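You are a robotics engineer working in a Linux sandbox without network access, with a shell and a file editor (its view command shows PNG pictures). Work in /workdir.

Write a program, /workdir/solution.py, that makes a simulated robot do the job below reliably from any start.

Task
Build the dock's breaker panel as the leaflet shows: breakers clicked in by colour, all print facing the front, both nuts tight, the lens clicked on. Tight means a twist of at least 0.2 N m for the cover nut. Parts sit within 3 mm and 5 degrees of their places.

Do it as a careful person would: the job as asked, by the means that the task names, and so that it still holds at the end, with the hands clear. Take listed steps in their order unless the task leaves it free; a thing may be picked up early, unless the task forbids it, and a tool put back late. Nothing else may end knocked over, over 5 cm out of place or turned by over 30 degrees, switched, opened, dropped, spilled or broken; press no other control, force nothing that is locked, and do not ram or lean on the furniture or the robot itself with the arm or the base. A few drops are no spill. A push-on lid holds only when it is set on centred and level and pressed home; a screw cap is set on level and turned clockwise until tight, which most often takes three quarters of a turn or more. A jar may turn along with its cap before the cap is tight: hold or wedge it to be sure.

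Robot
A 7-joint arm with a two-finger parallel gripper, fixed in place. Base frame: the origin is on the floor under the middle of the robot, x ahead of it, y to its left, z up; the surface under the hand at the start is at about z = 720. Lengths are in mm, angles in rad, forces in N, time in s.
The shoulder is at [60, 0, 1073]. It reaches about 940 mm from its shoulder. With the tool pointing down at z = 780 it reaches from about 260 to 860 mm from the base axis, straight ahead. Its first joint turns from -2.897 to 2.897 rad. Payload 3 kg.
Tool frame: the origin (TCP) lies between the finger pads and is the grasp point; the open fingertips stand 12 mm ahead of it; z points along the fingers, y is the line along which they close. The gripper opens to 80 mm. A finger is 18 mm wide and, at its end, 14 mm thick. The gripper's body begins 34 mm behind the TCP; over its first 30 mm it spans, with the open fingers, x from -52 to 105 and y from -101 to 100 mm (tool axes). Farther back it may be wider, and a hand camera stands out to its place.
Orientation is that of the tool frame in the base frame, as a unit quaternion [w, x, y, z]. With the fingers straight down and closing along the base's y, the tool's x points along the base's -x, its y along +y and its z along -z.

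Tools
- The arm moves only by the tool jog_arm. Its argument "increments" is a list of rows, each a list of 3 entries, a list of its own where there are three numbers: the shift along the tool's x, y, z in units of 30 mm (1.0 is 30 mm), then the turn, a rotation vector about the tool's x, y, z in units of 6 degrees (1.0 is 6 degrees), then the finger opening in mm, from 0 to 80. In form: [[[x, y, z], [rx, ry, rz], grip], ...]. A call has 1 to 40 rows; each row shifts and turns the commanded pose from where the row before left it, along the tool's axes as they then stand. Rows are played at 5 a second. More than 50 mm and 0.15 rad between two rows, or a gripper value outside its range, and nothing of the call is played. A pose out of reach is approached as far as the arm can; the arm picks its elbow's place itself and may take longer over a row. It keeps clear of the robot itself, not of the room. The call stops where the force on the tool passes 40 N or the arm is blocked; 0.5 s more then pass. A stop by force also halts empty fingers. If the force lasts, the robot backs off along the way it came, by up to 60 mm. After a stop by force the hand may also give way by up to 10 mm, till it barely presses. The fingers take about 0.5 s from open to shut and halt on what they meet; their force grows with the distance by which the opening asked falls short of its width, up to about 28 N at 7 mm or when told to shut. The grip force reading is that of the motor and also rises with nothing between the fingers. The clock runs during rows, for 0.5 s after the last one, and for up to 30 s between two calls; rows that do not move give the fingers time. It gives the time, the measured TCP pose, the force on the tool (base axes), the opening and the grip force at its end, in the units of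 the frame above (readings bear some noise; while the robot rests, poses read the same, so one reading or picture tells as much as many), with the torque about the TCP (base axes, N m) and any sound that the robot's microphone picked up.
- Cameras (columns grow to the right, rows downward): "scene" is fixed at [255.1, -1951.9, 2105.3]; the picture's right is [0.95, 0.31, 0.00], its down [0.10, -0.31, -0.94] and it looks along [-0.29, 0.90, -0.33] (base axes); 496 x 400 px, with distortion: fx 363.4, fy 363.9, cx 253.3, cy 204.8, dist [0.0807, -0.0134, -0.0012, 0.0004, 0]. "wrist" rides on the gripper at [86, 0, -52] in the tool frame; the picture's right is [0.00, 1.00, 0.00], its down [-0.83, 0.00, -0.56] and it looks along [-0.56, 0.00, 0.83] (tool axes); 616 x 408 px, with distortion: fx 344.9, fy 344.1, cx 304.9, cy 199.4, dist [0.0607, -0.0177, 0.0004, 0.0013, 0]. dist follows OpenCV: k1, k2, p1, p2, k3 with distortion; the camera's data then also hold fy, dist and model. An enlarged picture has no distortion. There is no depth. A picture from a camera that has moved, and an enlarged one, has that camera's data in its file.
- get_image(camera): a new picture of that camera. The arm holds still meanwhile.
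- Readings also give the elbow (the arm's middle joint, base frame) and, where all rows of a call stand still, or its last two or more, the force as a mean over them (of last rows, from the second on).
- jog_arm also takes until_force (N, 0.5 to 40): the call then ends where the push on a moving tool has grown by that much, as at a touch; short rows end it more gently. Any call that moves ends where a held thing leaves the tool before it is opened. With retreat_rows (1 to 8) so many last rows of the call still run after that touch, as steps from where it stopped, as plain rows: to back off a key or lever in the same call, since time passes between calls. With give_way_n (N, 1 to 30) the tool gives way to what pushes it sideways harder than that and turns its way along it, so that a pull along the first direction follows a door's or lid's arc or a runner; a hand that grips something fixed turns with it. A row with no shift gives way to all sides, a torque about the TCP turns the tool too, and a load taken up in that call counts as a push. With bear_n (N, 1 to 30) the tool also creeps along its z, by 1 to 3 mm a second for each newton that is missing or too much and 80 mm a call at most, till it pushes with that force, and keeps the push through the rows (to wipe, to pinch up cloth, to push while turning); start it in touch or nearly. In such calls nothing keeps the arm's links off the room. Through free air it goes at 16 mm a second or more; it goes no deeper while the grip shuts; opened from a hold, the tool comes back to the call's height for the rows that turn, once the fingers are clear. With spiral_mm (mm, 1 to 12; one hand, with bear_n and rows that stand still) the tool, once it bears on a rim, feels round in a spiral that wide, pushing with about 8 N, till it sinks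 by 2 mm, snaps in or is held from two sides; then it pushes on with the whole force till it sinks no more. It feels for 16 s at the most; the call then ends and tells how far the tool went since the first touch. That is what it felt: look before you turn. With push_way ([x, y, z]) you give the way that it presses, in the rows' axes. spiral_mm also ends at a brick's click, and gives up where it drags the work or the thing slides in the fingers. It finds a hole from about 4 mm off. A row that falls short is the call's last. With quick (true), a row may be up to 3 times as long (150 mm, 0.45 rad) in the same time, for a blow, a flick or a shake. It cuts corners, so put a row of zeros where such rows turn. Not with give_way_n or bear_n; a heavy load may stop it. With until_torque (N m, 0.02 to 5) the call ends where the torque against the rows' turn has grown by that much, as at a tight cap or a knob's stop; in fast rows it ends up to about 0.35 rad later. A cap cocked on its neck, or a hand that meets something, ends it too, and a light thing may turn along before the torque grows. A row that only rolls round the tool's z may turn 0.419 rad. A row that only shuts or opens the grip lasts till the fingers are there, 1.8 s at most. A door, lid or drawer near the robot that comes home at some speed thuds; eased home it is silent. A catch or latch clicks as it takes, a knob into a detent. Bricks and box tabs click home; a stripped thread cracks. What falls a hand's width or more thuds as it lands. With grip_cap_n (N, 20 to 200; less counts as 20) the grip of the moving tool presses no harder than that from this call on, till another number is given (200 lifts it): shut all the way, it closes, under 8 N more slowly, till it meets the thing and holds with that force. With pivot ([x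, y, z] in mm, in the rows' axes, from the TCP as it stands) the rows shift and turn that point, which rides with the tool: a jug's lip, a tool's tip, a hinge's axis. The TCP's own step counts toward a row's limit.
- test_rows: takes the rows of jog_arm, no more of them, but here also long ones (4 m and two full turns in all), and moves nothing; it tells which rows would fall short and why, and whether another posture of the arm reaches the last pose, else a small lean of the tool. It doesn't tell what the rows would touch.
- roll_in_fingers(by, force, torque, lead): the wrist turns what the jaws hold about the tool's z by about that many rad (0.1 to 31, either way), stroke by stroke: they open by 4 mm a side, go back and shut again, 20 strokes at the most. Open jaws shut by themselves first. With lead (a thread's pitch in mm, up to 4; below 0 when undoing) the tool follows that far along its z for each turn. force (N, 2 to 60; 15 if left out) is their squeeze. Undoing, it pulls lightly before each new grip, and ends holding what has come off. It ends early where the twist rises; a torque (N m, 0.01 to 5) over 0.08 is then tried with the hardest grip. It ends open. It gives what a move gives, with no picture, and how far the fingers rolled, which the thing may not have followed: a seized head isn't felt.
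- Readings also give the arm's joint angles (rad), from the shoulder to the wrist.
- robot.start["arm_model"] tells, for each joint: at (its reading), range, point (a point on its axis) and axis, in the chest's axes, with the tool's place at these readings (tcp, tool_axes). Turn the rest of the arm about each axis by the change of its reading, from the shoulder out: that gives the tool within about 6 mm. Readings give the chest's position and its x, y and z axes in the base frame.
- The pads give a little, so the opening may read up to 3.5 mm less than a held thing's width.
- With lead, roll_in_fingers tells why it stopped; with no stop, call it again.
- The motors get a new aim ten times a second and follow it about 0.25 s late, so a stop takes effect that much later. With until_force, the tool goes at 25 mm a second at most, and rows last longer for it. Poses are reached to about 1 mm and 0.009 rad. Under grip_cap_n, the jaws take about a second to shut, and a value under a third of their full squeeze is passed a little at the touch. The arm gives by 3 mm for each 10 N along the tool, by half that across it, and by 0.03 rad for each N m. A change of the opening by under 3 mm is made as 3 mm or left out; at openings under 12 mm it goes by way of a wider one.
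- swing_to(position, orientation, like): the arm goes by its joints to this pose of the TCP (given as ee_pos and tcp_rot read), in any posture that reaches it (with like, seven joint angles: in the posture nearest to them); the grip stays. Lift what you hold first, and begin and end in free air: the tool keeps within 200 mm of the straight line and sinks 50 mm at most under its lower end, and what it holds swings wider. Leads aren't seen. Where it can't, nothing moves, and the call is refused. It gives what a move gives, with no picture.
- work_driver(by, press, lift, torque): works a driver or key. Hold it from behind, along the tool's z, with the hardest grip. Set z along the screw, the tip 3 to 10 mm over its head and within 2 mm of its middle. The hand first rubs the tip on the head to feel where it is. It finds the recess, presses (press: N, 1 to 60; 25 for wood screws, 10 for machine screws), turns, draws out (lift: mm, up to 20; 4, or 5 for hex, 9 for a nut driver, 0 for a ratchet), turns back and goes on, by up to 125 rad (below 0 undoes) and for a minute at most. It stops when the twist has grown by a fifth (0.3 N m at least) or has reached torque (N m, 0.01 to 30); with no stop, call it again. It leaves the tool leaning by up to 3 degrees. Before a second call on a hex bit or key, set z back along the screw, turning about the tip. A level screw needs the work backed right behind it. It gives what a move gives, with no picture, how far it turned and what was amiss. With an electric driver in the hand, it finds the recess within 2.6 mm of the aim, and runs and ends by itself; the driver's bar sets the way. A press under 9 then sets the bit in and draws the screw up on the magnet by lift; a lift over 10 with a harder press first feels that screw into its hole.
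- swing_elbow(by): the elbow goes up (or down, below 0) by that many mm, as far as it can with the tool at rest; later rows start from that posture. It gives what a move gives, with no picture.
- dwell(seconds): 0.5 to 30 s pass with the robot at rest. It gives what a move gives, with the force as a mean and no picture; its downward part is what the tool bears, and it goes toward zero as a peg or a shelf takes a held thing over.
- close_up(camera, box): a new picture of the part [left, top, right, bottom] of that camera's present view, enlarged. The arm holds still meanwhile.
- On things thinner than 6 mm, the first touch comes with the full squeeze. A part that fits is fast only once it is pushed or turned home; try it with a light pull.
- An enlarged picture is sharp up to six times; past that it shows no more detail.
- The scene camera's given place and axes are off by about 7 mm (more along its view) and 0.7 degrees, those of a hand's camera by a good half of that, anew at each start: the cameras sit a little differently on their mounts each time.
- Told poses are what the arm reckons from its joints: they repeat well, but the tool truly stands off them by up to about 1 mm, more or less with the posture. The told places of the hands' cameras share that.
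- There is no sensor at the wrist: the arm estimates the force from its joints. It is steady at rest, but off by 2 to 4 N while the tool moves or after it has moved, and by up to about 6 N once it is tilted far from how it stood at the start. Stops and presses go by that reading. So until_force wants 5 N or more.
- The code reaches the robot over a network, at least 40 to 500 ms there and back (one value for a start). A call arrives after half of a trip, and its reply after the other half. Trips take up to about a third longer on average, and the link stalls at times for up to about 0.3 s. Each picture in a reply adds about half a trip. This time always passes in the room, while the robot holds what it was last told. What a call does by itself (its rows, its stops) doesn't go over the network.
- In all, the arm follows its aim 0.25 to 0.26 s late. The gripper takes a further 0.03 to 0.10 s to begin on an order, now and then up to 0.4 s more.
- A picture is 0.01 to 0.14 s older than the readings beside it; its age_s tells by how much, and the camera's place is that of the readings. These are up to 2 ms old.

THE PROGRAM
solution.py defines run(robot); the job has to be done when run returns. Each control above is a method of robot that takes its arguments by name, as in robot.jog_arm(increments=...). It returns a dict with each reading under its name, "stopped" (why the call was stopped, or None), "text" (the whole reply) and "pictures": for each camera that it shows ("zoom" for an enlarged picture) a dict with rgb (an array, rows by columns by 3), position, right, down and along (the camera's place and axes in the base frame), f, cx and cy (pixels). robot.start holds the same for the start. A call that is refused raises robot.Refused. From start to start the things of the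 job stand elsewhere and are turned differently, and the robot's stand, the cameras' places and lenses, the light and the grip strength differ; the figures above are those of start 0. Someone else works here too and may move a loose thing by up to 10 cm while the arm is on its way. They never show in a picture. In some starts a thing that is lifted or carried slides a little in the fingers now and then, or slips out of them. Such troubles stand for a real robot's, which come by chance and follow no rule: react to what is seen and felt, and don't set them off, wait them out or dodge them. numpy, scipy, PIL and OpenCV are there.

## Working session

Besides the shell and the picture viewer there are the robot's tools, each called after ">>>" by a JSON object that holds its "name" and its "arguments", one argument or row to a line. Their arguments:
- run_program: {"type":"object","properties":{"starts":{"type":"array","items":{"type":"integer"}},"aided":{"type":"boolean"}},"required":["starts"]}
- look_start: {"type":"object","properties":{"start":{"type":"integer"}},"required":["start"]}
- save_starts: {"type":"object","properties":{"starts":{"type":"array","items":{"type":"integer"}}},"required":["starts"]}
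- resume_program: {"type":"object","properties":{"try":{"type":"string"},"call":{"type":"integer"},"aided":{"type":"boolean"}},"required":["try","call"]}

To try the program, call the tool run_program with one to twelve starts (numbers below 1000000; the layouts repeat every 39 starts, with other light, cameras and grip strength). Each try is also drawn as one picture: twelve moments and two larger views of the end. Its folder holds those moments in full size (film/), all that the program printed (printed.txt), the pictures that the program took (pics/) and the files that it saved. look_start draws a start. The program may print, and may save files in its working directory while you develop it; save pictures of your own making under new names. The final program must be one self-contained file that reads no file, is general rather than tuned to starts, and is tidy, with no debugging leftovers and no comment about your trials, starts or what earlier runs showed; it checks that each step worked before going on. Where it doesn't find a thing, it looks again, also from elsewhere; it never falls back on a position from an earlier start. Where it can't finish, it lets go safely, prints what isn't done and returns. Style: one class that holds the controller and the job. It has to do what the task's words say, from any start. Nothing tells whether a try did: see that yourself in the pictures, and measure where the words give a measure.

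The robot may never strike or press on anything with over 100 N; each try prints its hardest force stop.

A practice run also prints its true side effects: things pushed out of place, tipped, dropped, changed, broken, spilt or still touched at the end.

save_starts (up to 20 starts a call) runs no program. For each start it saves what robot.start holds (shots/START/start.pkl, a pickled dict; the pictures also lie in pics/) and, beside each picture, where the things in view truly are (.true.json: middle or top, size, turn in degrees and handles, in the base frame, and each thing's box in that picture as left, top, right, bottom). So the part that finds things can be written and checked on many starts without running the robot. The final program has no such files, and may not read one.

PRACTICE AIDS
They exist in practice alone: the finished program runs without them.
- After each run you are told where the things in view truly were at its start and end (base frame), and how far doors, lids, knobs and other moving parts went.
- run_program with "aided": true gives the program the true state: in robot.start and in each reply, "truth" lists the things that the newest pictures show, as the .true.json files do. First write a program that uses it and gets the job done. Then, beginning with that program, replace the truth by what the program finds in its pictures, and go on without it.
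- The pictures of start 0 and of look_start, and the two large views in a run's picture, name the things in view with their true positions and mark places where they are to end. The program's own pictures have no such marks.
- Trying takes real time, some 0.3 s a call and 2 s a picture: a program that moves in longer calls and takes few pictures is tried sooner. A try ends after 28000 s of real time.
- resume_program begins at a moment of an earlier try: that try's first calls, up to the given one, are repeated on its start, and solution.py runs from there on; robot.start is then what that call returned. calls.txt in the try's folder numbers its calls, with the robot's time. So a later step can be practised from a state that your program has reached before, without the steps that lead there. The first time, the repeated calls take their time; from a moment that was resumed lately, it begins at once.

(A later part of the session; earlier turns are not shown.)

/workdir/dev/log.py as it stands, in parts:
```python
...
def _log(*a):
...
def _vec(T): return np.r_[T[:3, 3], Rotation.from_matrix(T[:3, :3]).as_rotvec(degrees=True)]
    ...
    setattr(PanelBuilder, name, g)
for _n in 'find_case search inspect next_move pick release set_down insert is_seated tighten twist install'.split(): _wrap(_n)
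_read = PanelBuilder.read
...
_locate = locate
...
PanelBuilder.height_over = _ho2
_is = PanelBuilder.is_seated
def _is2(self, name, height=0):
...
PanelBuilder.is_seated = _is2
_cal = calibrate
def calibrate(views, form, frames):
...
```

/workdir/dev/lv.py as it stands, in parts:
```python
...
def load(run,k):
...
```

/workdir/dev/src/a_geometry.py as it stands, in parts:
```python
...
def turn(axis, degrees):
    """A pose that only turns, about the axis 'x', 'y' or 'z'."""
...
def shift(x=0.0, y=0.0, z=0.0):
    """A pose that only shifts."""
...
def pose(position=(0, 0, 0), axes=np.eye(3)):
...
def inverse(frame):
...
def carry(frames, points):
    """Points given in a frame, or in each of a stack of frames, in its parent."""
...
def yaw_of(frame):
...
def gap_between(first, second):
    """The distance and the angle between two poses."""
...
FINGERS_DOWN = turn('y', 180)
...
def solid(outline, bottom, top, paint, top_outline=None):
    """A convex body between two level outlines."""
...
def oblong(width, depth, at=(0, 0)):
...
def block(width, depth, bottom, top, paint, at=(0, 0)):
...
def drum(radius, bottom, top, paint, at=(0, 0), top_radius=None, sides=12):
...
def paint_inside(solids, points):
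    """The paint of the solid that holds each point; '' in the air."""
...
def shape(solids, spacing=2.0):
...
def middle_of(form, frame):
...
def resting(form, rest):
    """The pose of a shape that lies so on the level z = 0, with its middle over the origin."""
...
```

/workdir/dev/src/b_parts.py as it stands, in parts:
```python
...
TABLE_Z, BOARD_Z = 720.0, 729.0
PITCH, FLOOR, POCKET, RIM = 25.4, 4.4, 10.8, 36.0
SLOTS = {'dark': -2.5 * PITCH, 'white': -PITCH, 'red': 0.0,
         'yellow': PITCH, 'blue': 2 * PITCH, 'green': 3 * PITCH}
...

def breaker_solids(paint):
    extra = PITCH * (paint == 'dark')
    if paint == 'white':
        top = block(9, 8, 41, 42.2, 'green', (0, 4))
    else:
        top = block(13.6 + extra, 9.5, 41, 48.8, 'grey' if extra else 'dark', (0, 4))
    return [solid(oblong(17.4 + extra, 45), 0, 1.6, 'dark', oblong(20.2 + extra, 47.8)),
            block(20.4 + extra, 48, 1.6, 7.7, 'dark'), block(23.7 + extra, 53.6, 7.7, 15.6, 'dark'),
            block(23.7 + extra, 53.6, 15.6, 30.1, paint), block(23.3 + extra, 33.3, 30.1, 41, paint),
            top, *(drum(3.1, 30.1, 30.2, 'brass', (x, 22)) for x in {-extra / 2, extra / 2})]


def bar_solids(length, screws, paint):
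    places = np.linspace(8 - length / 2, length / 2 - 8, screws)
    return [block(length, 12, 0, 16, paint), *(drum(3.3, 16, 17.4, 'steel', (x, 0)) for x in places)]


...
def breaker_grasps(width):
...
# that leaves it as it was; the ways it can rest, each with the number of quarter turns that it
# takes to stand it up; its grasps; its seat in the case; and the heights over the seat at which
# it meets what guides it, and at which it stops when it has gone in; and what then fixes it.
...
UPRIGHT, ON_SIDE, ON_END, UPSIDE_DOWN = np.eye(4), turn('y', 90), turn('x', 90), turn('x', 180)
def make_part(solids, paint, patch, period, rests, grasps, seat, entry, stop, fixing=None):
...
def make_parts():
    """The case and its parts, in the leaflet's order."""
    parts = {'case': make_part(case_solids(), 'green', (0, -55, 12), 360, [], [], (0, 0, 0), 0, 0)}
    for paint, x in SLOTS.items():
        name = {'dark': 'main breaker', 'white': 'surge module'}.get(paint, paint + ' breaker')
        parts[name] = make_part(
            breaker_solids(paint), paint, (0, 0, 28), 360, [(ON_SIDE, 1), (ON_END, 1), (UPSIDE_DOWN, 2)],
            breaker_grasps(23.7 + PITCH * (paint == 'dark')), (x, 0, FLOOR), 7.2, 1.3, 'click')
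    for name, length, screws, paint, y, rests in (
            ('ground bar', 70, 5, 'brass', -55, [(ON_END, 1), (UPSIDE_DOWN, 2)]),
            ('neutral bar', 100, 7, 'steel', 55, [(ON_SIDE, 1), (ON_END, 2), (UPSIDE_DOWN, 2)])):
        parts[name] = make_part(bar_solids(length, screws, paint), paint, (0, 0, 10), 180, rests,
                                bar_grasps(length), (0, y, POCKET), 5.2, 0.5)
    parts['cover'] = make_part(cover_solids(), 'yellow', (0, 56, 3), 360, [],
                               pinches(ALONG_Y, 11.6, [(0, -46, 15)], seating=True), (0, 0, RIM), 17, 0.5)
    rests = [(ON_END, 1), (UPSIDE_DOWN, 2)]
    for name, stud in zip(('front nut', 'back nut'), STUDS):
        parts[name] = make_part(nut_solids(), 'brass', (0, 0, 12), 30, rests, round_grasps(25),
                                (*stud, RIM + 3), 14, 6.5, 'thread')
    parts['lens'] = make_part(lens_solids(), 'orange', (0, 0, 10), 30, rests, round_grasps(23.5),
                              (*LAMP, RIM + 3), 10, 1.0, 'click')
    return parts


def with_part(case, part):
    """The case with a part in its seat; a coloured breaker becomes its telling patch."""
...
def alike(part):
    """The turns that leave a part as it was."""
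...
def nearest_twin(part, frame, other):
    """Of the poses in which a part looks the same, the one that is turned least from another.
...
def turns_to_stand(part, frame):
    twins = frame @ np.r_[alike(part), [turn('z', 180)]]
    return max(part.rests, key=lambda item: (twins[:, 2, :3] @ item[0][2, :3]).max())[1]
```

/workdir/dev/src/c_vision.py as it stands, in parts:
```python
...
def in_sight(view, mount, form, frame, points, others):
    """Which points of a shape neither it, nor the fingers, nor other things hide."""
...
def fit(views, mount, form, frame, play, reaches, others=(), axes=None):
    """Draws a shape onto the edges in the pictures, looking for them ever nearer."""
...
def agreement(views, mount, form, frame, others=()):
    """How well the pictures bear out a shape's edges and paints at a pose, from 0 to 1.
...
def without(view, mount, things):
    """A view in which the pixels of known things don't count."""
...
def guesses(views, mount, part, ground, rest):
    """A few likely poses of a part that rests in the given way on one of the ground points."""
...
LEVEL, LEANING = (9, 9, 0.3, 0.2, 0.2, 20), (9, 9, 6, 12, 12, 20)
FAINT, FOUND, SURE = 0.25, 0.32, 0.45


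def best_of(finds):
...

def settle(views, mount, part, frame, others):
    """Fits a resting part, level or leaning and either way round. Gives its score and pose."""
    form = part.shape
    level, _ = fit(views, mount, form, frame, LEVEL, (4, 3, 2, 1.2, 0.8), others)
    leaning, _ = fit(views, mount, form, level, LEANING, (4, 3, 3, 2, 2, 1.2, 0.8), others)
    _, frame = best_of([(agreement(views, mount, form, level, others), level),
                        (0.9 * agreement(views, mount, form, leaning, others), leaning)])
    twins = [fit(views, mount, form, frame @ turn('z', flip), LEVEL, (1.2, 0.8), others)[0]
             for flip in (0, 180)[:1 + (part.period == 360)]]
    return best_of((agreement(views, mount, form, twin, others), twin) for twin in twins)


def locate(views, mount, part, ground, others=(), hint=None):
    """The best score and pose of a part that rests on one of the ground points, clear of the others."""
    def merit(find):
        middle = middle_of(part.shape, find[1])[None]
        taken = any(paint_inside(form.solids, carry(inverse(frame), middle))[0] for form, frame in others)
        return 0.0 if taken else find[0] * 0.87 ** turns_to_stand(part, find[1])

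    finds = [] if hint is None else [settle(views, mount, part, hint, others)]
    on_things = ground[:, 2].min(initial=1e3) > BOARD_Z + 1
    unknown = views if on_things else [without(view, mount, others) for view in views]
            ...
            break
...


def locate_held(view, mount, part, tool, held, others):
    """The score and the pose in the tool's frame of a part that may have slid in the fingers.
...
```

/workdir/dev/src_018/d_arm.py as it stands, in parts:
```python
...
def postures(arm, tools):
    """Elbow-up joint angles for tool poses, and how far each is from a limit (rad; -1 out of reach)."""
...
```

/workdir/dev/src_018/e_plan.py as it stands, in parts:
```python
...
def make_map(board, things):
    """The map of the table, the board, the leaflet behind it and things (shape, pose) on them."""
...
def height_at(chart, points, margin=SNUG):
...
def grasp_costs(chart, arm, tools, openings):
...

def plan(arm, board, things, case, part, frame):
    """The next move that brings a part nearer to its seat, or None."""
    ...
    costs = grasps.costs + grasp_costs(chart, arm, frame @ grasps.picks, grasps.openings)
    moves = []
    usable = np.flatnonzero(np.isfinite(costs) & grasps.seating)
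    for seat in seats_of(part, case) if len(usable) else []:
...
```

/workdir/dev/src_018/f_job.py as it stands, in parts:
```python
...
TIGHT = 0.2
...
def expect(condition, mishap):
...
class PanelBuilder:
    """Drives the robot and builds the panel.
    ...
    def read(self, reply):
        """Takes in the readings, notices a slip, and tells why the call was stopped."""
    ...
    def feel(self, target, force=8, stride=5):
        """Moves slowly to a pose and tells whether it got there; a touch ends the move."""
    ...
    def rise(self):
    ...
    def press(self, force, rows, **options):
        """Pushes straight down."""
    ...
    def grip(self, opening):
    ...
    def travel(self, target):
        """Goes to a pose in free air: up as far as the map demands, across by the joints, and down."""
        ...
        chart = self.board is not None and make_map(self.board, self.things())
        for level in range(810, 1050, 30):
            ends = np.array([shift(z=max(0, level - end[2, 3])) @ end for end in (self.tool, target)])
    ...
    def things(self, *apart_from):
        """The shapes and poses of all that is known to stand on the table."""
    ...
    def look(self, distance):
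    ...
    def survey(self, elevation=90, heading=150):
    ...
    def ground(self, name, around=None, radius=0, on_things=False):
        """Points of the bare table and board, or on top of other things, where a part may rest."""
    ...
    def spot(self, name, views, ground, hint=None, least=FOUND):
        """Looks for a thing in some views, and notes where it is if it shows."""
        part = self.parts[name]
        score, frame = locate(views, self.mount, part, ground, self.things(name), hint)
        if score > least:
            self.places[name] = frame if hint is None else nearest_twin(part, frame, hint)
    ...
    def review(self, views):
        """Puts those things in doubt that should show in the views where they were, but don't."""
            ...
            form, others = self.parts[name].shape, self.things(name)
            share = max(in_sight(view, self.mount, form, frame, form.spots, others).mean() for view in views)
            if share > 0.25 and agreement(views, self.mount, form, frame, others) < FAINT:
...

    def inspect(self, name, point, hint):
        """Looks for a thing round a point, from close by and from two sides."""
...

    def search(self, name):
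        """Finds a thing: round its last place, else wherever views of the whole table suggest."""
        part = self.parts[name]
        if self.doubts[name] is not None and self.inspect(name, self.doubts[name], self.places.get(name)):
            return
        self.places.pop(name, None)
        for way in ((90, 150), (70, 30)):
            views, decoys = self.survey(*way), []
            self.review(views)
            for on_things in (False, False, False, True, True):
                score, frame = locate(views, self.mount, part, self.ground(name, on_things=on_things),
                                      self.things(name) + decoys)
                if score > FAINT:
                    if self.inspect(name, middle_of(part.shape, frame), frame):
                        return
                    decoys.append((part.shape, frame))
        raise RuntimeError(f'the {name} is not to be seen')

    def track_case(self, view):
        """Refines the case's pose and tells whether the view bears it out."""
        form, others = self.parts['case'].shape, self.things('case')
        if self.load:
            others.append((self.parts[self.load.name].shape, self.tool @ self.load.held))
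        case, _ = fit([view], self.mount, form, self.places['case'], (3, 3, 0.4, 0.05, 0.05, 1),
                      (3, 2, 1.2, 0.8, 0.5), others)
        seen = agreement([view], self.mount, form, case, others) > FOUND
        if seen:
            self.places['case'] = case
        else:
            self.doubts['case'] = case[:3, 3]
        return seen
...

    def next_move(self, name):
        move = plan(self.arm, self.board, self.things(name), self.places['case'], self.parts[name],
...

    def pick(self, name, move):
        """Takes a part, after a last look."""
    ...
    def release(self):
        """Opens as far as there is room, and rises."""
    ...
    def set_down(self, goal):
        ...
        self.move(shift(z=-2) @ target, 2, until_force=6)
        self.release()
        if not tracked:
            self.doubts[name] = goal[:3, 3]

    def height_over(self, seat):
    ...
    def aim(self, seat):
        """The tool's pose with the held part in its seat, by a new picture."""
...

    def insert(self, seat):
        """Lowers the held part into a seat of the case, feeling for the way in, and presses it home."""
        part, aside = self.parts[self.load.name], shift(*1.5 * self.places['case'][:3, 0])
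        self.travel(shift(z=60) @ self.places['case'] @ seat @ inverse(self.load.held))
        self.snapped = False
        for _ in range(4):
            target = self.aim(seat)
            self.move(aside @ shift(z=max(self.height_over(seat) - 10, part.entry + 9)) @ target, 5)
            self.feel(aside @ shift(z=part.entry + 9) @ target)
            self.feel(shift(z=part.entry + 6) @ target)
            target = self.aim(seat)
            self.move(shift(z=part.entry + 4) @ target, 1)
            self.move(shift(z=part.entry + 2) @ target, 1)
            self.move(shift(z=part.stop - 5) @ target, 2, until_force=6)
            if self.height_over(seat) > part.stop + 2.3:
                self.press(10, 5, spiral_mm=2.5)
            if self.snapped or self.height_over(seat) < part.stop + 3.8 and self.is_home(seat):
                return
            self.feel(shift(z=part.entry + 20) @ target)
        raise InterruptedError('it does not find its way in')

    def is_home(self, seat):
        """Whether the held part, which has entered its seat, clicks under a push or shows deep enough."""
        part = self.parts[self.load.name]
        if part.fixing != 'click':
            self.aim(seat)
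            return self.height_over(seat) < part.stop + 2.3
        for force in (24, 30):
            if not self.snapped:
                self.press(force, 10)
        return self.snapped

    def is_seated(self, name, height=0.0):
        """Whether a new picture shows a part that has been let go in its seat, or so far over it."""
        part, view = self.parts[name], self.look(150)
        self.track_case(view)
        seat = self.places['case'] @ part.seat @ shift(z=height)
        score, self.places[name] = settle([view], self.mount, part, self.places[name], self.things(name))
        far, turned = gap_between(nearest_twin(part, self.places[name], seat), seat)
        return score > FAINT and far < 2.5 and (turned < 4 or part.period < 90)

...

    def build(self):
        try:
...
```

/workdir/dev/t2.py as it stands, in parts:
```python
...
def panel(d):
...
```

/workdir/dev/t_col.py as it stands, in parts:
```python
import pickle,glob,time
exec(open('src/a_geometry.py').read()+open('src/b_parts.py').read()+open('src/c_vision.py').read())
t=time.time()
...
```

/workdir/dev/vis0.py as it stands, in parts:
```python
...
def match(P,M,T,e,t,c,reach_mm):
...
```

View /workdir/dev/o.png

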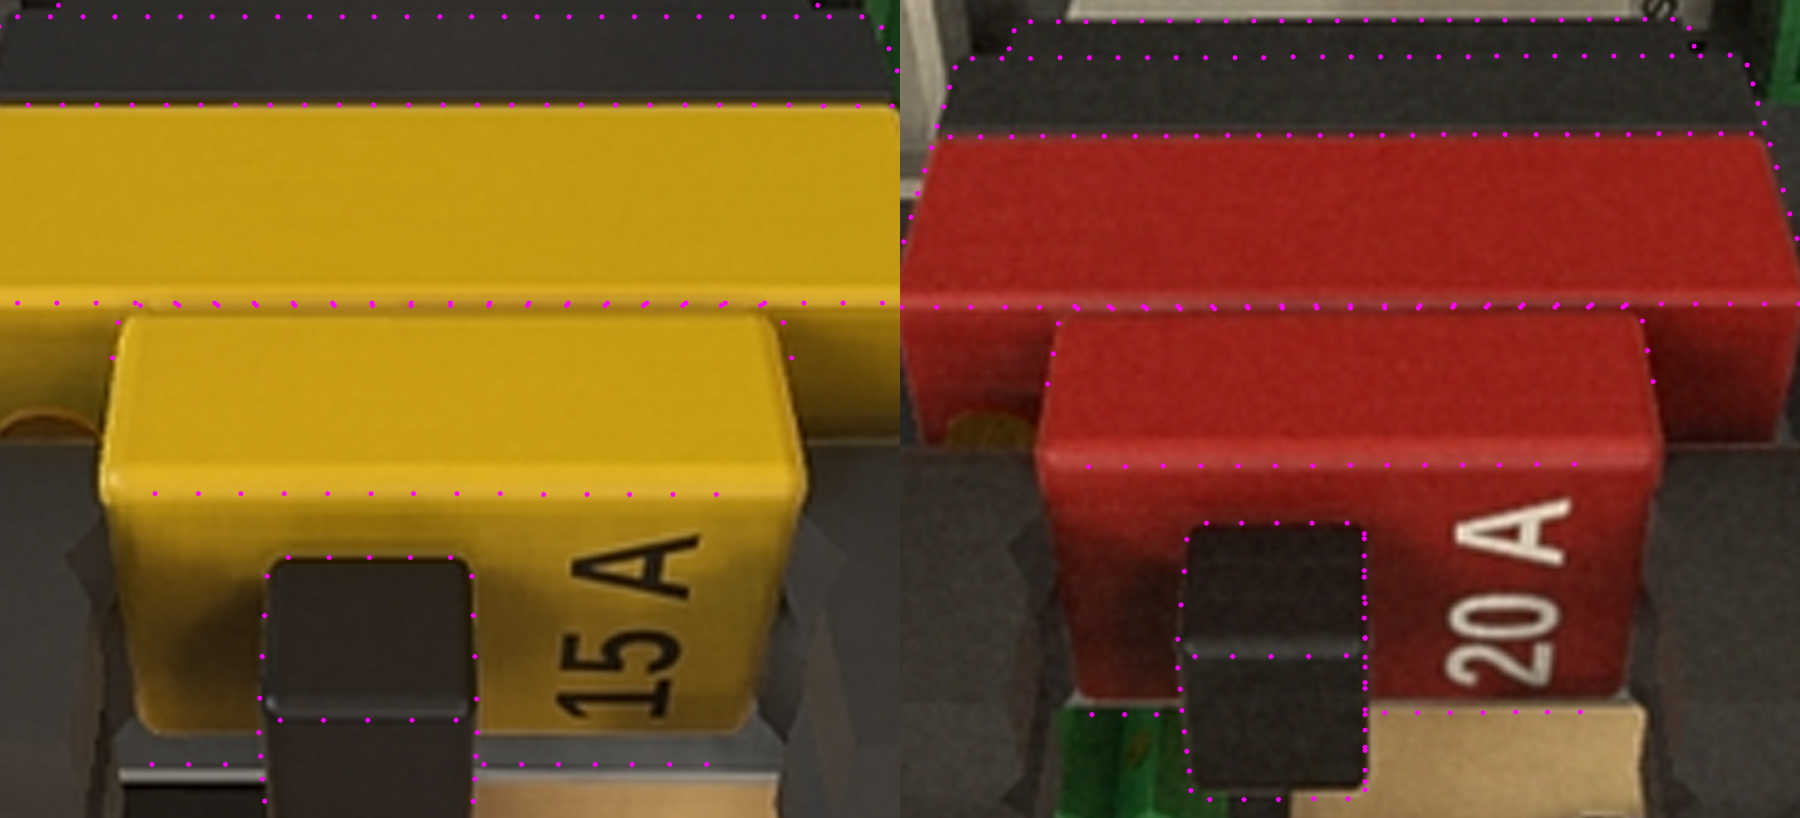

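```bash
cd /workdir/dev && cat > q5.py <<'EOF'
from t2 import *
import re
data=[]
for run in sorted(glob.glob('../runs/01[78]_*')):
    L=open(run+'/log.txt').read().split('\n')
    for i,l in enumerate(L):
        if not l.strip().startswith('insert'): continue
        ks=[int(m[1]) for m in (re.match(r'\s*v(\d+) held',x) for x in L[i+1:i+6]) if m][:1]
        for k in ks:
            v,d=load(run,k)
            if 'breaker' in d['carried'] or 'surge' in d['carried']: data.append((v,d))
def solids(paint,nb,nt,bw,bt,zt):
    extra = PITCH * (paint == 'dark')
    top = block(9, 8, 41, 42.2, 'green', (0, 4)) if paint=='white' else block(13.6 + extra, 9.5, 41, 48.8, 'grey' if extra else 'dark', (0, 4))
    return [solid(oblong(17.4 + extra, 45), 0, 1.6, 'dark', oblong(20.2 + extra, 47.8)),
            block(20.4 + extra, 48, 1.6, 7.7, 'dark'), block(23.7 + extra, 53.6, 7.7, 15.6, 'dark'),
            solid(oblong(bw + extra, 53.6), 15.6, 30.1, paint,oblong(bt+extra,53.6-bw+bt)), solid(oblong(nb + extra, 33.3), 30.1, zt, paint,oblong(nt+extra,33.3-(nb-nt)/2)),
            top, *(drum(3.1, 30.1, 30.2, 'brass', (x, 22)) for x in {-extra / 2, extra / 2})]
for prm in eval(sys.argv[1]):
    F={p:shape(solids(p,*prm)) for p in SLOTS}; R=[]
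    for v,d in data:
        n=d['carried']; f=F[K[n].paint]; pads=d['tool']@shift(z=4); T0=d['tool']@d['held']; r=[]
        for sw in (.1,2):
            T,_=fit([v],d['mount'],f,T0,(2,1,2,.2,sw,.3),(3,2,1.2,.8,.5),(),pads); e=vec(inverse(T0)@T); side=np.sign((inverse(T)@v.told)[0,3])
            r+=[agreement([v],d['mount'],f,T),e[0]*side,e[2],e[4]*side]
        R.append(r)
    R=np.array(R); print(prm,R.mean(0),R.std(0),'max ratio %.2f'%(R[:,4]/R[:,0]).max(),flush=True)
EOF
(OMP_NUM_THREADS=1 python q5.py "[(23.3,23.3,23.7,23.7,41),(23,22,23.7,23.7,41),(22.4,22,23.7,23.7,41)]" & OMP_NUM_THREADS=1 python q5.py "[(22.6,21.6,23.7,23.2,41),(22.6,22.2,23.7,23.2,40.6),(22,21.6,23.4,23,41)]"; wait)
```

```text
(22.6, 21.6, 23.7, 23.2, 41) [ 0.69 -0.06  0.26 -0.    0.7  -0.05  0.21 -0.09] [0.06 0.58 0.62 0.01 0.05 0.61 0.68 0.72] max ratio 1.17
(23.3, 23.3, 23.7, 23.7, 41) [ 0.66 -0.25 -0.   -0.01  0.69 -0.26 -0.26 -0.46] [0.05 0.76 0.7  0.01 0.05 0.74 0.62 1.02] max ratio 1.27
(22.6, 22.2, 23.7, 23.2, 40.6) [ 0.68  0.13  0.45 -0.    0.69  0.11  0.37 -0.13] [0.05 0.59 0.71 0.01 0.05 0.67 0.68 0.94] max ratio 1.23
(23, 22, 23.7, 23.7, 41) [ 0.67 -0.19  0.11 -0.01  0.69 -0.15 -0.03 -0.4 ] [0.05 0.61 0.61 0.01 0.05 0.63 0.62 0.73] max ratio 1.24
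(22, 21.6, 23.4, 23, 41) [ 0.69 -0.04  0.26 -0.    0.7  -0.02  0.22 -0.05] [0.06 0.57 0.63 0.01 0.05 0.6  0.65 0.73] max ratio 1.12
(22.4, 22, 23.7, 23.7, 41) [ 0.67 -0.21  0.09 -0.01  0.69 -0.12 -0.01 -0.41] [0.06 0.6  0.6  0.01 0.06 0.65 0.58 0.75] max ratio 1.24
```

```bash
cd /workdir/dev && python - <<'EOF'
p='src/b_parts.py'; s=open(p).read()
a=s.index('def breaker_solids'); b=s.index('def bar_solids')
s=s[:a]+'''def breaker_solids(paint):
    """A chamfered foot, a body and a nose, whose rounded edges show as a slight taper."""
    extra = PITCH * (paint == 'dark')
    if paint == 'white':
        top = block(9, 8, 41, 42.2, 'green', (0, 4))
    else:
        top = block(13.6 + extra, 9.5, 41, 48.8, 'grey' if extra else 'dark', (0, 4))
    return [solid(oblong(17.4 + extra, 45), 0, 1.6, 'dark', oblong(20.2 + extra, 47.8)),
            block(20.4 + extra, 48, 1.6, 7.7, 'dark'), block(23.7 + extra, 53.6, 7.7, 15.6, 'dark'),
            solid(oblong(23.6 + extra, 53.6), 15.6, 30.1, paint, oblong(23 + extra, 53.2)),
            solid(oblong(22.2 + extra, 33.3), 30.1, 41, paint, oblong(21.6 + extra, 33)),
            top, *(drum(3.1, 30.1, 30.2, 'brass', (x, 22)) for x in {-extra / 2, extra / 2})]


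'''+s[b:]
s=s.replace('''# takes to stand it up; its grasps;''','''# takes to stand it up (3 for a slanted rest, in which it is never set down); its grasps;''')
s=s.replace('''        parts[name] = make_part(
            breaker_solids(paint), paint, (0, 0, 28), 360, [(ON_SIDE, 1), (ON_END, 1), (UPSIDE_DOWN, 2)],
            breaker_grasps(23.7 + PITCH * (paint == 'dark')), (x, 0, FLOOR), 7.2, 1.3, 'click')
''','''        rests = [(ON_SIDE, 1), (ON_END, 1), (UPSIDE_DOWN, 2), (turn('x', 154), 3), (turn('x', -134), 3)]
        parts[name] = make_part(breaker_solids(paint), paint, (0, 0, 28), 360, rests,
                                breaker_grasps(23.7 + PITCH * (paint == 'dark')), (x, 0, FLOOR), 7.2, 3, 'click')
''')
s=s.replace('''    return max(part.rests, key=lambda item: (twins[:, 2, :3] @ item[0][2, :3]).max())[1]
''','''    return min(2, max(part.rests, key=lambda item: (twins[:, 2, :3] @ item[0][2, :3]).max())[1])
''')
open(p,'w').write(s)
EOF
cat > q6.py <<'EOF'
from t2 import *
for r in (154,-154,134,-134):
    T=resting(K['red breaker'].shape,turn('x',r)); c=K['red breaker'].shape.corners; z=carry(T,c)[:,2]; print(r,np.unique(c[z<0.8][:,1:].round(0),axis=0).tolist())
import re
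for run in sorted(glob.glob('../runs/01[78]_*')):
    for l in open(run+'/log.txt'):
        m=re.match(r'\s*v(\d+) locate (neutral bar|ground bar|lens) ',l)
        if not m or int(m[1])<36: continue
        k,n=int(m[1]),m[2]; v,d=load(run,k)
        if n not in d['places'] or d['places'][n][2,2]<.9: continue
        oth=[(panel(d).shape if a=='case' else K[a].shape,f) for a,f in d['places'].items() if a!=n]
        f=K[n].shape; T=d['places'][n]; T=shift(*T[:2,3],720 if T[2,3]<725 else 729)@turn('z',yaw_of(T))
        L0,_=fit([v],d['mount'],f,T,LEVEL,(4,3,2,1.2,.8),oth); L,_=fit([v],d['mount'],f,T,(9,9,.1,.05,.05,20),(4,3,2,1.2,.8),oth); M,_=fit([v],d['mount'],f,L,LEANING,(4,3,3,2,2,1.2,.8),oth)
        print(run[-2:],k,n[:5],'%.2f %.2f %.2f'%tuple(agreement([v],d['mount'],f,X,oth) for X in (L0,L,M)),vec(inverse(T)@L0)[:4],vec(inverse(T)@L)[:4],vec(inverse(L)@M)[2:5])
EOF
python q6.py
```

```text
154 [[-16.0, 41.0], [-1.0, 49.0]]
-154 [[9.0, 49.0]]
134 [[-27.0, 30.0], [-16.0, 41.0]]
-134 [[9.0, 49.0], [16.0, 41.0], [27.0, 30.0]]
28 59 groun 0.82 0.81 0.83 [-0.64  0.1   0.22  0.  ] [-0.74  0.1   0.03  0.  ] [ 0.67 -0.05  0.12]
28 64 neutr 0.72 0.72 0.72 [0.3  0.16 0.15 0.  ] [0.36 0.16 0.02 0.  ] [0.81 0.16 0.27]
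28 86 lens 0.63 0.63 0.63 [ 0.47 -0.52  0.04  0.  ] [ 0.48 -0.51  0.    0.  ] [ 1.21  0.09 -0.98]
t3 78 groun 0.66 0.65 0.68 [ 0.12 -1.04 -0.09  0.08] [ 0.08 -1.07 -0.01  0.  ] [-0.85  1.2  -0.28]
t3 87 groun 0.80 0.80 0.81 [-0.3  -0.71 -0.04  0.01] [-0.31 -0.71 -0.    0.  ] [-0.25  0.24 -0.06]
t3 92 neutr 0.64 0.64 0.65 [ 0.51 -0.94  0.15  0.01] [ 0.6  -0.94  0.02  0.  ] [2.01 0.3  1.1 ]
t3 114 lens 0.58 0.58 0.57 [ 0.25 -0.48  0.03  0.  ] [ 0.26 -0.48  0.    0.  ] [ 0.22  0.57 -0.01]
40 63 groun 0.82 0.82 0.83 [ 0.44 -0.6   0.02 -0.05] [ 0.46 -0.59  0.   -0.  ] [ 0.28 -0.24  0.42]
40 68 neutr 0.73 0.72 0.74 [ 0.25 -1.05  0.2   0.02] [ 0.36 -1.05  0.03  0.  ] [1.43 1.09 0.58]
41 81 groun 0.78 0.78 0.79 [-0.11 -0.02  0.07  0.  ] [-0.13 -0.02  0.01  0.  ] [ 0.8   2.38 -0.36]
41 86 neutr 0.67 0.65 0.67 [ 0.33  0.12  0.29 -0.  ] [0.44 0.12 0.04 0.  ] [ 2.65 -0.7   1.06]
41 94 neutr 0.32 0.31 0.38 [ 1.1   0.15  0.06 -0.  ] [ 1.    0.17  0.01 -0.  ] [0.22 4.46 5.44]
54 52 lens 0.64 0.64 0.67 [ 0.44  0.08 -0.03  0.04] [ 0.45  0.06 -0.    0.  ] [-0.38  0.82 -0.64]
54 54 neutr 0.52 0.52 0.58 [ 0.06  0.01  0.07 -0.06] [ 0.08  0.    0.01 -0.  ] [ 2.83 -2.28  1.15]
54 59 lens 0.65 0.66 0.68 [ 0.41 -0.2  -0.04  0.02] [ 0.42 -0.22 -0.    0.  ] [-1.28 -0.12 -0.68]
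54 61 neutr 0.53 0.53 0.59 [ 0.31 -0.42  0.09 -0.06] [ 0.33 -0.44  0.01 -0.  ] [ 2.86 -2.45  0.93]
54 64 lens 0.64 0.64 0.65 [ 0.36 -0.34 -0.02  0.03] [ 0.36 -0.35 -0.    0.  ] [ 0.03  0.77 -0.11]
60 45 neutr 0.59 0.59 0.60 [-0.02 -0.09 -0.02 -0.05] [-0.03 -0.08 -0.   -0.  ] [ 3.68 -1.58  2.14]
60 77 groun 0.82 0.82 0.82 [ 0.45 -0.   -0.08  0.01] [ 0.41 -0.   -0.01  0.  ] [-0.35  0.27  0.07]
60 82 neutr 0.64 0.63 0.63 [ 0.79 -0.38 -0.08 -0.04] [ 0.79 -0.36 -0.01 -0.  ] [ 1.08 -0.78  1.07]
60 84 neutr 0.66 0.65 0.66 [-0.76 -0.25  0.15 -0.01] [-0.7  -0.25  0.02 -0.  ] [1.85 0.76 0.52]
61 61 groun 0.71 0.70 0.76 [ 0.17 -0.25 -0.12 -0.09] [ 0.15 -0.16 -0.02 -0.01] [-0.05 -2.36 -0.6 ]
61 66 neutr 0.62 0.62 0.72 [ 0.05 -0.4   0.11  0.08] [ 0.11 -0.4   0.01  0.  ] [ 0.88 10.44  0.28]
61 68 neutr 0.28 0.28 0.30 [ 0.03  0.96  0.02 -0.02] [ 0.04  0.96  0.   -0.  ] [ 7.6  -1.97  3.28]
61 69 neutr 0.61 0.61 0.73 [ 0.44 -0.23  0.12  0.07] [ 0.49 -0.23  0.02  0.  ] [0.55 9.67 0.1 ]
61 71 neutr 0.23 0.23 0.28 [-1.13  0.8  -0.01  0.  ] [-1.14  0.81 -0.    0.  ] [ 0.24 -0.74 -0.54]
61 72 neutr 0.62 0.62 0.72 [-0.02 -0.41  0.09  0.08] [ 0.02 -0.41  0.01  0.  ] [-0.07  9.4  -0.28]
61 74 neutr 0.26 0.26 0.28 [-1.49  0.92  0.03 -0.01] [-1.48  0.91  0.   -0.  ] [-0.93 -0.76 -1.33]
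61 75 neutr 0.61 0.60 0.69 [ 0.37 -0.44  0.13  0.08] [ 0.44 -0.44  0.01  0.  ] [-0.46  9.65 -0.91]
61 76 neutr 0.28 0.27 0.61 [-1.89 -0.45  0.17 -0.05] [-1.85 -0.53  0.02 -0.  ] [-0.31  8.11 -0.98]
61 78 neutr 0.73 0.68 0.76 [-0.03 -0.89  0.28 -0.13] [ 0.16 -0.74  0.04  0.  ] [ 3.28 -0.96  1.47]
61 100 lens 0.67 0.69 0.68 [ 0.67 -0.43 -0.02 -0.01] [ 0.67 -0.44 -0.   -0.  ] [-0.6 -0.2 -0.5]
62 67 groun 0.84 0.84 0.84 [ 0.56 -0.34  0.05 -0.01] [ 0.59 -0.34  0.01 -0.  ] [ 0.08 -0.13 -0.14]
62 72 neutr 0.73 0.73 0.75 [-0.01 -0.06  0.02  0.  ] [-0.   -0.06  0.    0.  ] [-0.3   0.15  0.9 ]
62 94 lens 0.74 0.74 0.75 [ 0.93 -0.32  0.04 -0.03] [ 0.92 -0.3   0.01 -0.  ] [ 0.33 -0.39  0.36]
68 63 neutr 0.41 0.41 0.41 [-0.28 -0.14 -0.06  0.03] [-0.27 -0.2  -0.01  0.  ] [-1.32  4.54  1.28]
68 66 neutr 0.40 0.40 0.42 [ 0.08  0.07 -0.02  0.03] [ 0.09  0.04 -0.    0.  ] [-1.12  4.56  1.72]
68 83 groun 0.79 0.80 0.80 [-0.4   0.69  0.01 -0.  ] [-0.4   0.69  0.   -0.  ] [-0.13 -0.11  0.29]
68 88 neutr 0.60 0.59 0.65 [-0.06 -0.03  0.08 -0.07] [-0.08 -0.02  0.01 -0.  ] [ 0.95 -5.21 -0.63]
68 90 neutr 0.11 0.11 0.13 [ 0.26  0.04 -0.01 -0.01] [ 0.31  0.06 -0.   -0.  ] [ 3.52 -4.25  2.77]
68 91 neutr 0.72 0.72 0.72 [-0.38 -0.27  0.13  0.  ] [-0.39 -0.26  0.02 -0.  ] [ 0.64 -0.01 -0.54]
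68 93 neutr 0.69 0.69 0.70 [-0.64  0.12  0.14  0.01] [-0.56  0.12  0.02  0.  ] [1.99 1.11 1.03]
68 115 lens 0.63 0.63 0.67 [ 0.71  1.33 -0.03  0.01] [ 0.7   1.33 -0.    0.  ] [-2.02 -0.08  0.51]
69 65 groun 0.77 0.76 0.78 [ 0.2   0.22  0.1  -0.01] [ 0.18  0.22  0.01 -0.  ] [ 0.2  -0.33  0.5 ]
69 70 neutr 0.73 0.73 0.75 [-0.12 -0.54  0.07 -0.  ] [-0.09 -0.54  0.01 -0.  ] [-0.17 -0.03  1.08]
69 92 lens 0.69 0.70 0.72 [ 0.51 -0.14  0.04 -0.  ] [ 0.53 -0.12  0.01 -0.  ] [1.21 0.38 0.3 ]
```

```bash
cd /workdir/dev && cat > q7.py <<'EOF'
from t2 import *
import re,collections
rng=np.random.default_rng(0); P=collections.defaultdict(list); A=collections.defaultdict(list)
for run in sorted(glob.glob('../runs/01[78]_*'))[int(sys.argv[1])::2]:
    L=open(run+'/log.txt').read().split('\n')
    ks=[int(re.match(r'\s*v(\d+)',L[i+1])[1]) for i,l in enumerate(L) if l.strip().startswith('pick ') and re.match(r'\s*v(\d+)',L[i+1])]
    for k in ks:
        v,d=load(run,k); things={a:((panel(d).shape if a=='case' else K[a].shape),f) for a,f in d['places'].items()}
        for n,(f,T) in things.items():
            oth=[x for a,x in things.items() if a!=n]
            for D,F in ((P,T),(A,shift(*rng.uniform(-60,60,2))@T)):
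                if in_sight(v,d['mount'],f,F,f.spots,oth).mean()>.25 and (D is P or gap_between(F,T)[0]>20):
                    G,_=fit([v],d['mount'],f,F,(2,2,1,.2,.2,2),(2,1.2,.8),oth); D[n.split()[-1] if 'bar' not in n else n].append(agreement([v],d['mount'],f,G,oth))
for n in P: print(n.ljust(12),len(P[n]),np.sort(P[n])[:6],'| absent',np.percentile(A[n],[50,75,90,100]) if A[n] else '')
EOF
(OMP_NUM_THREADS=1 python q7.py 0 > /tmp/a0 & OMP_NUM_THREADS=1 python q7.py 1 > /tmp/a1; wait); cat /tmp/a0 /tmp/a1 | sort
```

```text
breaker      70 [0.27 0.49 0.5  0.51 0.51 0.53] | absent [0.06 0.09 0.1  0.14]
breaker      78 [0.17 0.28 0.5  0.5  0.51 0.51] | absent [0.06 0.08 0.1  0.15]
case         3 [0.38 0.65 0.66] | absent 
cover        4 [0.45 0.68 0.7  0.72] | absent [0.1  0.1  0.11 0.12]
cover        5 [0.43 0.71 0.73 0.74 0.74] | absent [0.09 0.09 0.09 0.09]
ground bar   10 [0.5  0.51 0.54 0.55 0.58 0.73] | absent [0.07 0.1  0.11 0.11]
ground bar   16 [0.38 0.44 0.46 0.49 0.56 0.57] | absent [0.07 0.09 0.12 0.46]
lens         22 [0.51 0.55 0.55 0.57 0.57 0.58] | absent [0.05 0.06 0.06 0.09]
lens         26 [0.34 0.44 0.5  0.55 0.56 0.58] | absent [0.06 0.07 0.09 0.13]
module       17 [0.22 0.59 0.6  0.6  0.61 0.62] | absent [0.05 0.07 0.11 0.19]
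module       18 [0.07 0.23 0.26 0.51 0.59 0.61] | absent [0.06 0.08 0.1  0.14]
neutral bar  21 [0.36 0.37 0.38 0.38 0.38 0.4 ] | absent [0.05 0.06 0.12 0.16]
neutral bar  26 [0.31 0.32 0.33 0.34 0.34 0.37] | absent [0.06 0.08 0.13 0.36]
nut          34 [0.53 0.54 0.55 0.55 0.55 0.56] | absent [0.08 0.08 0.11 0.11]
nut          38 [0.34 0.34 0.35 0.35 0.36 0.36] | absent [0.07 0.08 0.09 0.12]
```

```bash
cd /workdir/dev && python - <<'EOF'
p='src/c_vision.py'; s=open(p).read()
s=s.replace('''FAINT, FOUND, SURE = 0.25, 0.32, 0.45
''','''GONE, FAINT, FOUND, SURE, PLAIN = 0.18, 0.25, 0.32, 0.45, 0.55
''')
a=s.index('def settle'); b=s.index('def locate_held')
s=s[:a]+'''def settle(views, mount, part, frame, others, chart):
    """Fits a resting part, level or leaning and either way round. Gives its score and pose.

    A lean is readily believed only where the map shows something to lean on.
    """
    form = part.shape
    level, _ = fit(views, mount, form, frame, LEVEL, (4, 3, 2, 1.2, 0.8), others)
    leaning, _ = fit(views, mount, form, level, LEANING, (4, 3, 3, 2, 2, 1.2, 0.8), others)
    uneven = chart and np.ptp(height_at(chart, carry(level, form.spots), ROOMY)) > 1
    _, frame = best_of([(agreement(views, mount, form, level, others), level),
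                        ((0.9 if uneven else 0.7) * agreement(views, mount, form, leaning, others), leaning)])
    twins = [fit(views, mount, form, frame @ turn('z', flip), LEVEL, (1.2, 0.8), others)[0]
             for flip in (0, 180)[:1 + (part.period == 360)]]
    return best_of((agreement(views, mount, form, twin, others), twin) for twin in twins)


def locate(views, mount, part, ground, others=(), chart=None, hint=None):
    """The best score and pose of a part that rests on one of the ground points, clear of the others."""
    def merit(find):
        middle = middle_of(part.shape, find[1])[None]
        taken = any(paint_inside(form.solids, carry(inverse(frame), middle))[0] for form, frame in others)
        return 0.0 if taken else find[0] * 0.87 ** turns_to_stand(part, find[1])

    finds = []
    if hint is not None:
        finds.append(settle(views, mount, part, hint, others, chart))
        if finds[0][0] > PLAIN and merit(finds[0]):
            return finds[0]
    on_things = ground[:, 2].min(initial=1e3) > BOARD_Z + 1
    unknown = views if on_things else [without(view, mount, others) for view in views]
    for rest, _ in part.rests:
        rough = [fit(views, mount, part.shape, frame, LEVEL, (4, 2.5, 1.5))[0]
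                 for frame in guesses(unknown, mount, part, ground, rest)]
        rough.sort(key=lambda frame: -agreement(views, mount, part.shape, frame, others))
        finds += [settle(views, mount, part, frame, others, chart) for frame in rough[:2]]
        if max(map(merit, finds), default=0) > SURE and (rest is not UPRIGHT or hint is not None):
            break
    return max(filter(merit, finds), key=merit, default=(0.0, None))


'''+s[b:]
open(p,'w').write(s)

p='src/e_plan.py'; s=open(p).read()
a=s.index('def plan('); b=s.index('    moves = []\n    usable')
s=s[:a]+'''def plan(arm, board, things, case, part, frame, whim=0.0, tight=False):
    """The next move that brings a part nearer to its seat, or None.

    whim shuffles the ranking of the grasps; tight lets the fingers pass close by things.
    """
    chart, bare = make_map(board, [*things, (part.shape, frame)]), make_map(board, things)
    grasps = part.grasps._replace(openings=part.grasps.openings - 6 * tight)
    if tight:
        chart.layers[FAIR] = chart.layers[SNUG]
    costs = (grasps.costs + whim * np.random.default_rng(int(10 * whim)).random(len(grasps.costs))
             + grasp_costs(chart, arm, frame @ grasps.picks, grasps.openings))
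'''+s[b:]
open(p,'w').write(s)

p='src/f_job.py'; s=open(p).read()
s=s.replace("for level in range(810, 1050, 30):","for level in range(810, 1050, 15):")
s=s.replace('''        part = self.parts[name]
        score, frame = locate(views, self.mount, part, ground, self.things(name), hint)
''','''        part, others = self.parts[name], self.things(name)
        score, frame = locate(views, self.mount, part, ground, others, make_map(self.board, others), hint)
''')
a=s.index('            share = max(in_sight'); b=s.index('    def inspect')
s=s[:a]+'''            open_views = [view for view in views
                          if in_sight(view, self.mount, form, frame, form.spots, others).mean() > 0.25]
            if open_views:
                frame, _ = fit(open_views, self.mount, form, frame, (2, 2, 1, 0.2, 0.2, 2), (2, 1.2, 0.8), others)
                if agreement(open_views, self.mount, form, frame, others) < GONE:
                    self.doubts.setdefault(name, middle_of(form, frame))

'''+s[b:]
a=s.index('    def search'); b=s.index('    def track_case')
s=s[:a]+'''    def search(self, name):
        """Looks for a thing round its last place, then wherever views of the whole table suggest."""
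        part = self.parts[name]
        if self.doubts[name] is not None and self.inspect(name, self.doubts[name], self.places.get(name)):
            return
        self.places.pop(name, None)
        for way in ((90, 150), (70, 30), (70, -90)):
            views, decoys = self.survey(*way), []
            self.review(views)
            for on_things in (False, False, False, True, True):
                score, frame = locate(views, self.mount, part, self.ground(name, on_things=on_things),
                                      self.things(name) + decoys, make_map(self.board, self.things(name)))
                if score > FAINT:
                    if self.inspect(name, middle_of(part.shape, frame), frame):
                        return
                    decoys.append((part.shape, frame))
        del self.doubts[name]

    def clear_doubts(self, name):
        """Looks for all things in doubt. The case and the part in turn have to be found."""
        if name not in self.places:
            self.doubts.setdefault(name, None)
        for _ in range(2 * len(self.parts)):
            if self.doubts:
                self.search(next(iter(self.doubts)))
        for needed in ('case', name):
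            if needed not in self.places:
                raise RuntimeError(f'the {needed} is not to be seen')

'''+s[b:]
a=s.index('    def next_move'); b=s.index('    def pick')
s=s[:a]+'''    def next_move(self, name, whim):
        for tight in (False, True):
            move = plan(self.arm, self.board, self.things(name), self.places['case'], self.parts[name],
                        self.places[name], whim, tight)
            if move:
                return move
        self.doubts[name] = middle_of(self.parts[name].shape, self.places[name])
        raise InterruptedError('no grasp reaches it')

'''+s[b:]
s=s.replace('''        self.release()
        if not tracked:
''','''        self.release()
        self.places[name] = goal
        if not tracked:
''')
a=s.index('    def insert'); b=s.index('    def build')
s=s[:a]+'''    def insert(self, seat):
        """Puts the held part into a seat of the case."""
        self.travel(shift(z=60) @ self.places['case'] @ seat @ inverse(self.load.held))
        for berth in (1.5, 2.5, 3.5, 4.5):
            if self.approach(seat, berth) and self.enter(seat):
                return
            self.feel(shift(z=25) @ self.tool)
        raise InterruptedError('it does not find its way in')

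    def approach(self, seat, berth):
        """Brings the held part to just over its seat, giving its neighbour on the left a berth."""
        entry, target = self.parts[self.load.name].entry, self.aim(seat)
        aside = shift(*berth * self.places['case'][:3, 0]) @ target
        self.move(shift(z=max(self.height_over(seat) - 10, entry + 9)) @ aside, 5)
        return self.feel(shift(z=entry + 9) @ aside) and self.feel(shift(z=entry + 6) @ target)

    def enter(self, seat):
        """Feels for the way in and presses home. Tells whether the part clicked or shows deep enough."""
        part, target = self.parts[self.load.name], self.aim(seat)
        for height in (4, 2):
            self.move(shift(z=part.entry + height) @ target, 1)
        self.move(shift(z=part.stop - 6) @ target, 2, until_force=6)
        if part.fixing == 'click' and not self.snapped:
            self.press(15, 8)
        caught = not self.snapped and self.height_over(seat) > part.stop + 2.3
        if caught:
            self.press(10, 5, spiral_mm=2.5)
        if part.fixing != 'click':
            self.aim(seat)
            return self.height_over(seat) < part.stop + 2.3
        if caught and not self.snapped:
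            upright = self.aim(seat)
            self.move(shift(z=self.height_over(seat)) @ upright, 1)
        for force in (22, 30):
            if not self.snapped and self.height_over(seat) < part.stop + 3:
                self.press(force, 10)
        return self.snapped

    def check(self, name):
        """Sees by a new picture where a part is that has just been let go."""
        part, view = self.parts[name], self.look(150)
        self.track_case(view)
        score, self.places[name] = settle([view], self.mount, part, self.places[name], self.things(name),
                                          make_map(self.board, self.things(name)))
        if score < FAINT:
            self.doubts[name] = self.places[name][:3, 3]

    def sits(self, name, height=0.0):
        """Whether a part is known to be in its seat, or no farther over it than that."""
        part, seat = self.parts[name], self.places['case'] @ self.parts[name].seat
        off = inverse(seat) @ nearest_twin(part, self.places[name], seat)
        lift = (carry(off, part.shape.corners) - part.shape.corners)[:, 2].max()
        return (name not in self.doubts and np.hypot(*off[:2, 3]) < 3 and lift < height + 3.5
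                and gap_between(off, np.eye(4))[1] < 20)

    def tighten(self, name):
        """Runs a nut down its stud till the twist has stopped the fingers twice running."""
        seat = self.places['case'] @ self.parts[name].seat
        tools = seat @ alike(self.parts[name]) @ shift(z=18) @ FINGERS_DOWN
        joints, room = postures(self.arm, tools)
        target = tools[np.argmin(np.abs(joints[:, 6] + 1.5) + 9 * (room < 0.08))]
        self.grip(40)
        self.travel(shift(z=50) @ target)
        self.move(shift(z=20) @ target)
        self.feel(shift(z=6) @ target)
        stops = 0
        for _ in range(9):
            if stops < 2:
                self.feel(target @ turn('z', yaw_of(target) - yaw_of(self.tool)))
                stopped = self.read(self.robot.roll_in_fingers(by=12.5, force=40, torque=1.75 * TIGHT, lead=1))
                stops = stops + 1 if stopped else 0
        self.rise()
        expect(stops == 2, 'it does not get tight')
        self.places[name] = seat

    def advance(self, name, whim):
        """Makes one move with a part; tells whether the part is done with by it."""
        part, self.snapped = self.parts[name], False
        self.rise()
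        if self.load:
            self.set_down(self.load.origin)
        self.clear_doubts(name)
        if part.fixing == 'click' or not self.sits(name, part.stop):
            move = self.next_move(name, whim)
            self.pick(name, move)
            if not move.seating:
                self.set_down(move.goal)
                return False
            self.insert(inverse(self.places['case']) @ move.goal)
            self.release()
            self.check(name)
        if part.fixing == 'thread' and self.sits(name, part.stop):
            self.tighten(name)
            self.check(name)
        if not (self.snapped or self.sits(name)):
            self.doubts[name] = self.places[name][:3, 3]
            raise InterruptedError('it is not in its seat')
        return True

    def install(self, name):
        mishaps = 0
        for _ in range(30):
            try:
                if self.advance(name, whim=0.5 * mishaps):
                    self.parts['case'] = with_part(self.parts['case'], self.parts[name])
                    del self.places[name]
                    self.doubts.pop(name, None)
                    return
            except InterruptedError as mishap:
                mishaps += 1
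                print(f'Beginning anew with the {name}: {mishap}.')
        raise RuntimeError(f'the {name} does not go in')

'''+s[b:]
open(p,'w').write(s)

p='log.py'; s=open(p).read()
s=s.replace("insert is_seated tighten twist install","insert approach enter tighten install")
s=s.replace("def locate(views, mount, part, ground, others=(), hint=None):\n    s, T = _locate(views, mount, part, ground, others, hint)","def locate(views, mount, part, ground, others=(), chart=None, hint=None):\n    s, T = _locate(views, mount, part, ground, others, chart, hint)")
a=s.index('_is = PanelBuilder.is_seated'); b=s.index('_cal = calibrate')
s=s[:a]+'''_is = PanelBuilder.check
def _is2(self, name):
    _is(self, name); p = self.parts[name]; S = self.places['case'] @ p.seat; off = inverse(S) @ nearest_twin(p, self.places[name], S)
    _log('  off seat', _vec(off), 'lift %.1f' % (carry(off, p.shape.corners) - p.shape.corners)[:, 2].max(), '%.2f' % agreement([_S['last']], self.mount, p.shape, self.places[name], self.things(name)))
PanelBuilder.check = _is2
'''+s[b:]
open(p,'w').write(s)
EOF
cat > q8.py <<'EOF'
from t2 import *
import re
for run in sorted(glob.glob('../runs/01[78]_*')):
    L=open(run+'/log.txt').read().split('\n'); out=[]
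    for i,l in enumerate(L):
        m=re.match(r'\s*is_seated (.* bar|cover|.* nut) ',l)
        if not m: continue
        n=m[1]; k=int(re.match(r'\s*v(\d+)',L[i+1])[1]); v,d=load(run,k); C=panel(d).shape; p=K[n]
        case,_=fit([v],d['mount'],C,d['places']['case'],(3,3,.4,.05,.05,1),(3,2,1.2,.8,.5),[(p.shape,d['places'][n])])
        oth=[(C,case)]; sc,T=settle([v],d['mount'],p,d['places'][n],oth,make_map(d['board'],oth)); S=case@p.seat; off=inverse(S)@nearest_twin(p,T,S)
        out.append('%s %.2f lat%.1f lift%.1f'%(n[:2],sc,np.hypot(*off[:2,3]),(carry(off,p.shape.corners)-p.shape.corners)[:,2].max()))
    print(run[-2:],' | '.join(out))
EOF
python q8.py
```

```text
28 gr 0.82 lat0.9 lift1.1 | ne 0.71 lat0.5 lift1.9 | co 0.76 lat0.8 lift-0.1 | fr 0.66 lat0.6 lift5.9 | fr 0.71 lat1.0 lift-0.1 | ba 0.64 lat0.1 lift6.4 | ba 0.75 lat0.2 lift0.2
t3 gr 0.70 lat0.8 lift2.3 | ne 0.69 lat0.4 lift1.7 | co 0.69 lat0.6 lift0.1 | fr 0.58 lat0.5 lift6.5 | fr 0.68 lat0.6 lift0.4 | ba 0.63 lat0.3 lift6.5 | ba 0.64 lat0.6 lift-0.0
40 gr 0.74 lat1.3 lift1.4 | ne 0.75 lat0.4 lift1.8 | co 0.74 lat0.7 lift-0.4 | fr 0.64 lat0.1 lift5.9
41 gr 0.72 lat0.7 lift2.3 | ne 0.72 lat0.6 lift1.9
54 
60 gr 0.73 lat1.3 lift1.7
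61 gr 0.72 lat0.4 lift0.8 | ne 0.75 lat0.5 lift1.7 | co 0.73 lat0.8 lift0.3 | fr 0.62 lat0.4 lift5.8 | fr 0.70 lat0.2 lift-0.2 | ba 0.61 lat0.2 lift5.8 | ba 0.71 lat0.4 lift-0.5
62 gr 0.81 lat1.1 lift0.8 | ne 0.78 lat0.7 lift1.7 | co 0.73 lat0.7 lift-0.2 | fr 0.66 lat0.2 lift5.9 | fr 0.65 lat0.5 lift-0.1 | ba 0.67 lat0.3 lift5.8 | ba 0.59 lat0.5 lift0.0
68 gr 0.82 lat0.7 lift1.7 | ne 0.71 lat0.3 lift1.5 | co 0.73 lat0.2 lift0.1 | fr 0.63 lat0.3 lift6.0 | fr 0.70 lat0.9 lift-0.2 | ba 0.63 lat0.7 lift5.7 | ba 0.66 lat0.8 lift0.2
69 gr 0.77 lat0.4 lift1.3 | ne 0.75 lat0.4 lift0.9 | co 0.75 lat0.7 lift0.5 | fr 0.63 lat1.8 lift7.9 | fr 0.74 lat0.7 lift-0.5 | ba 0.60 lat0.6 lift5.7 | ba 0.78 lat0.3 lift-0.4
```

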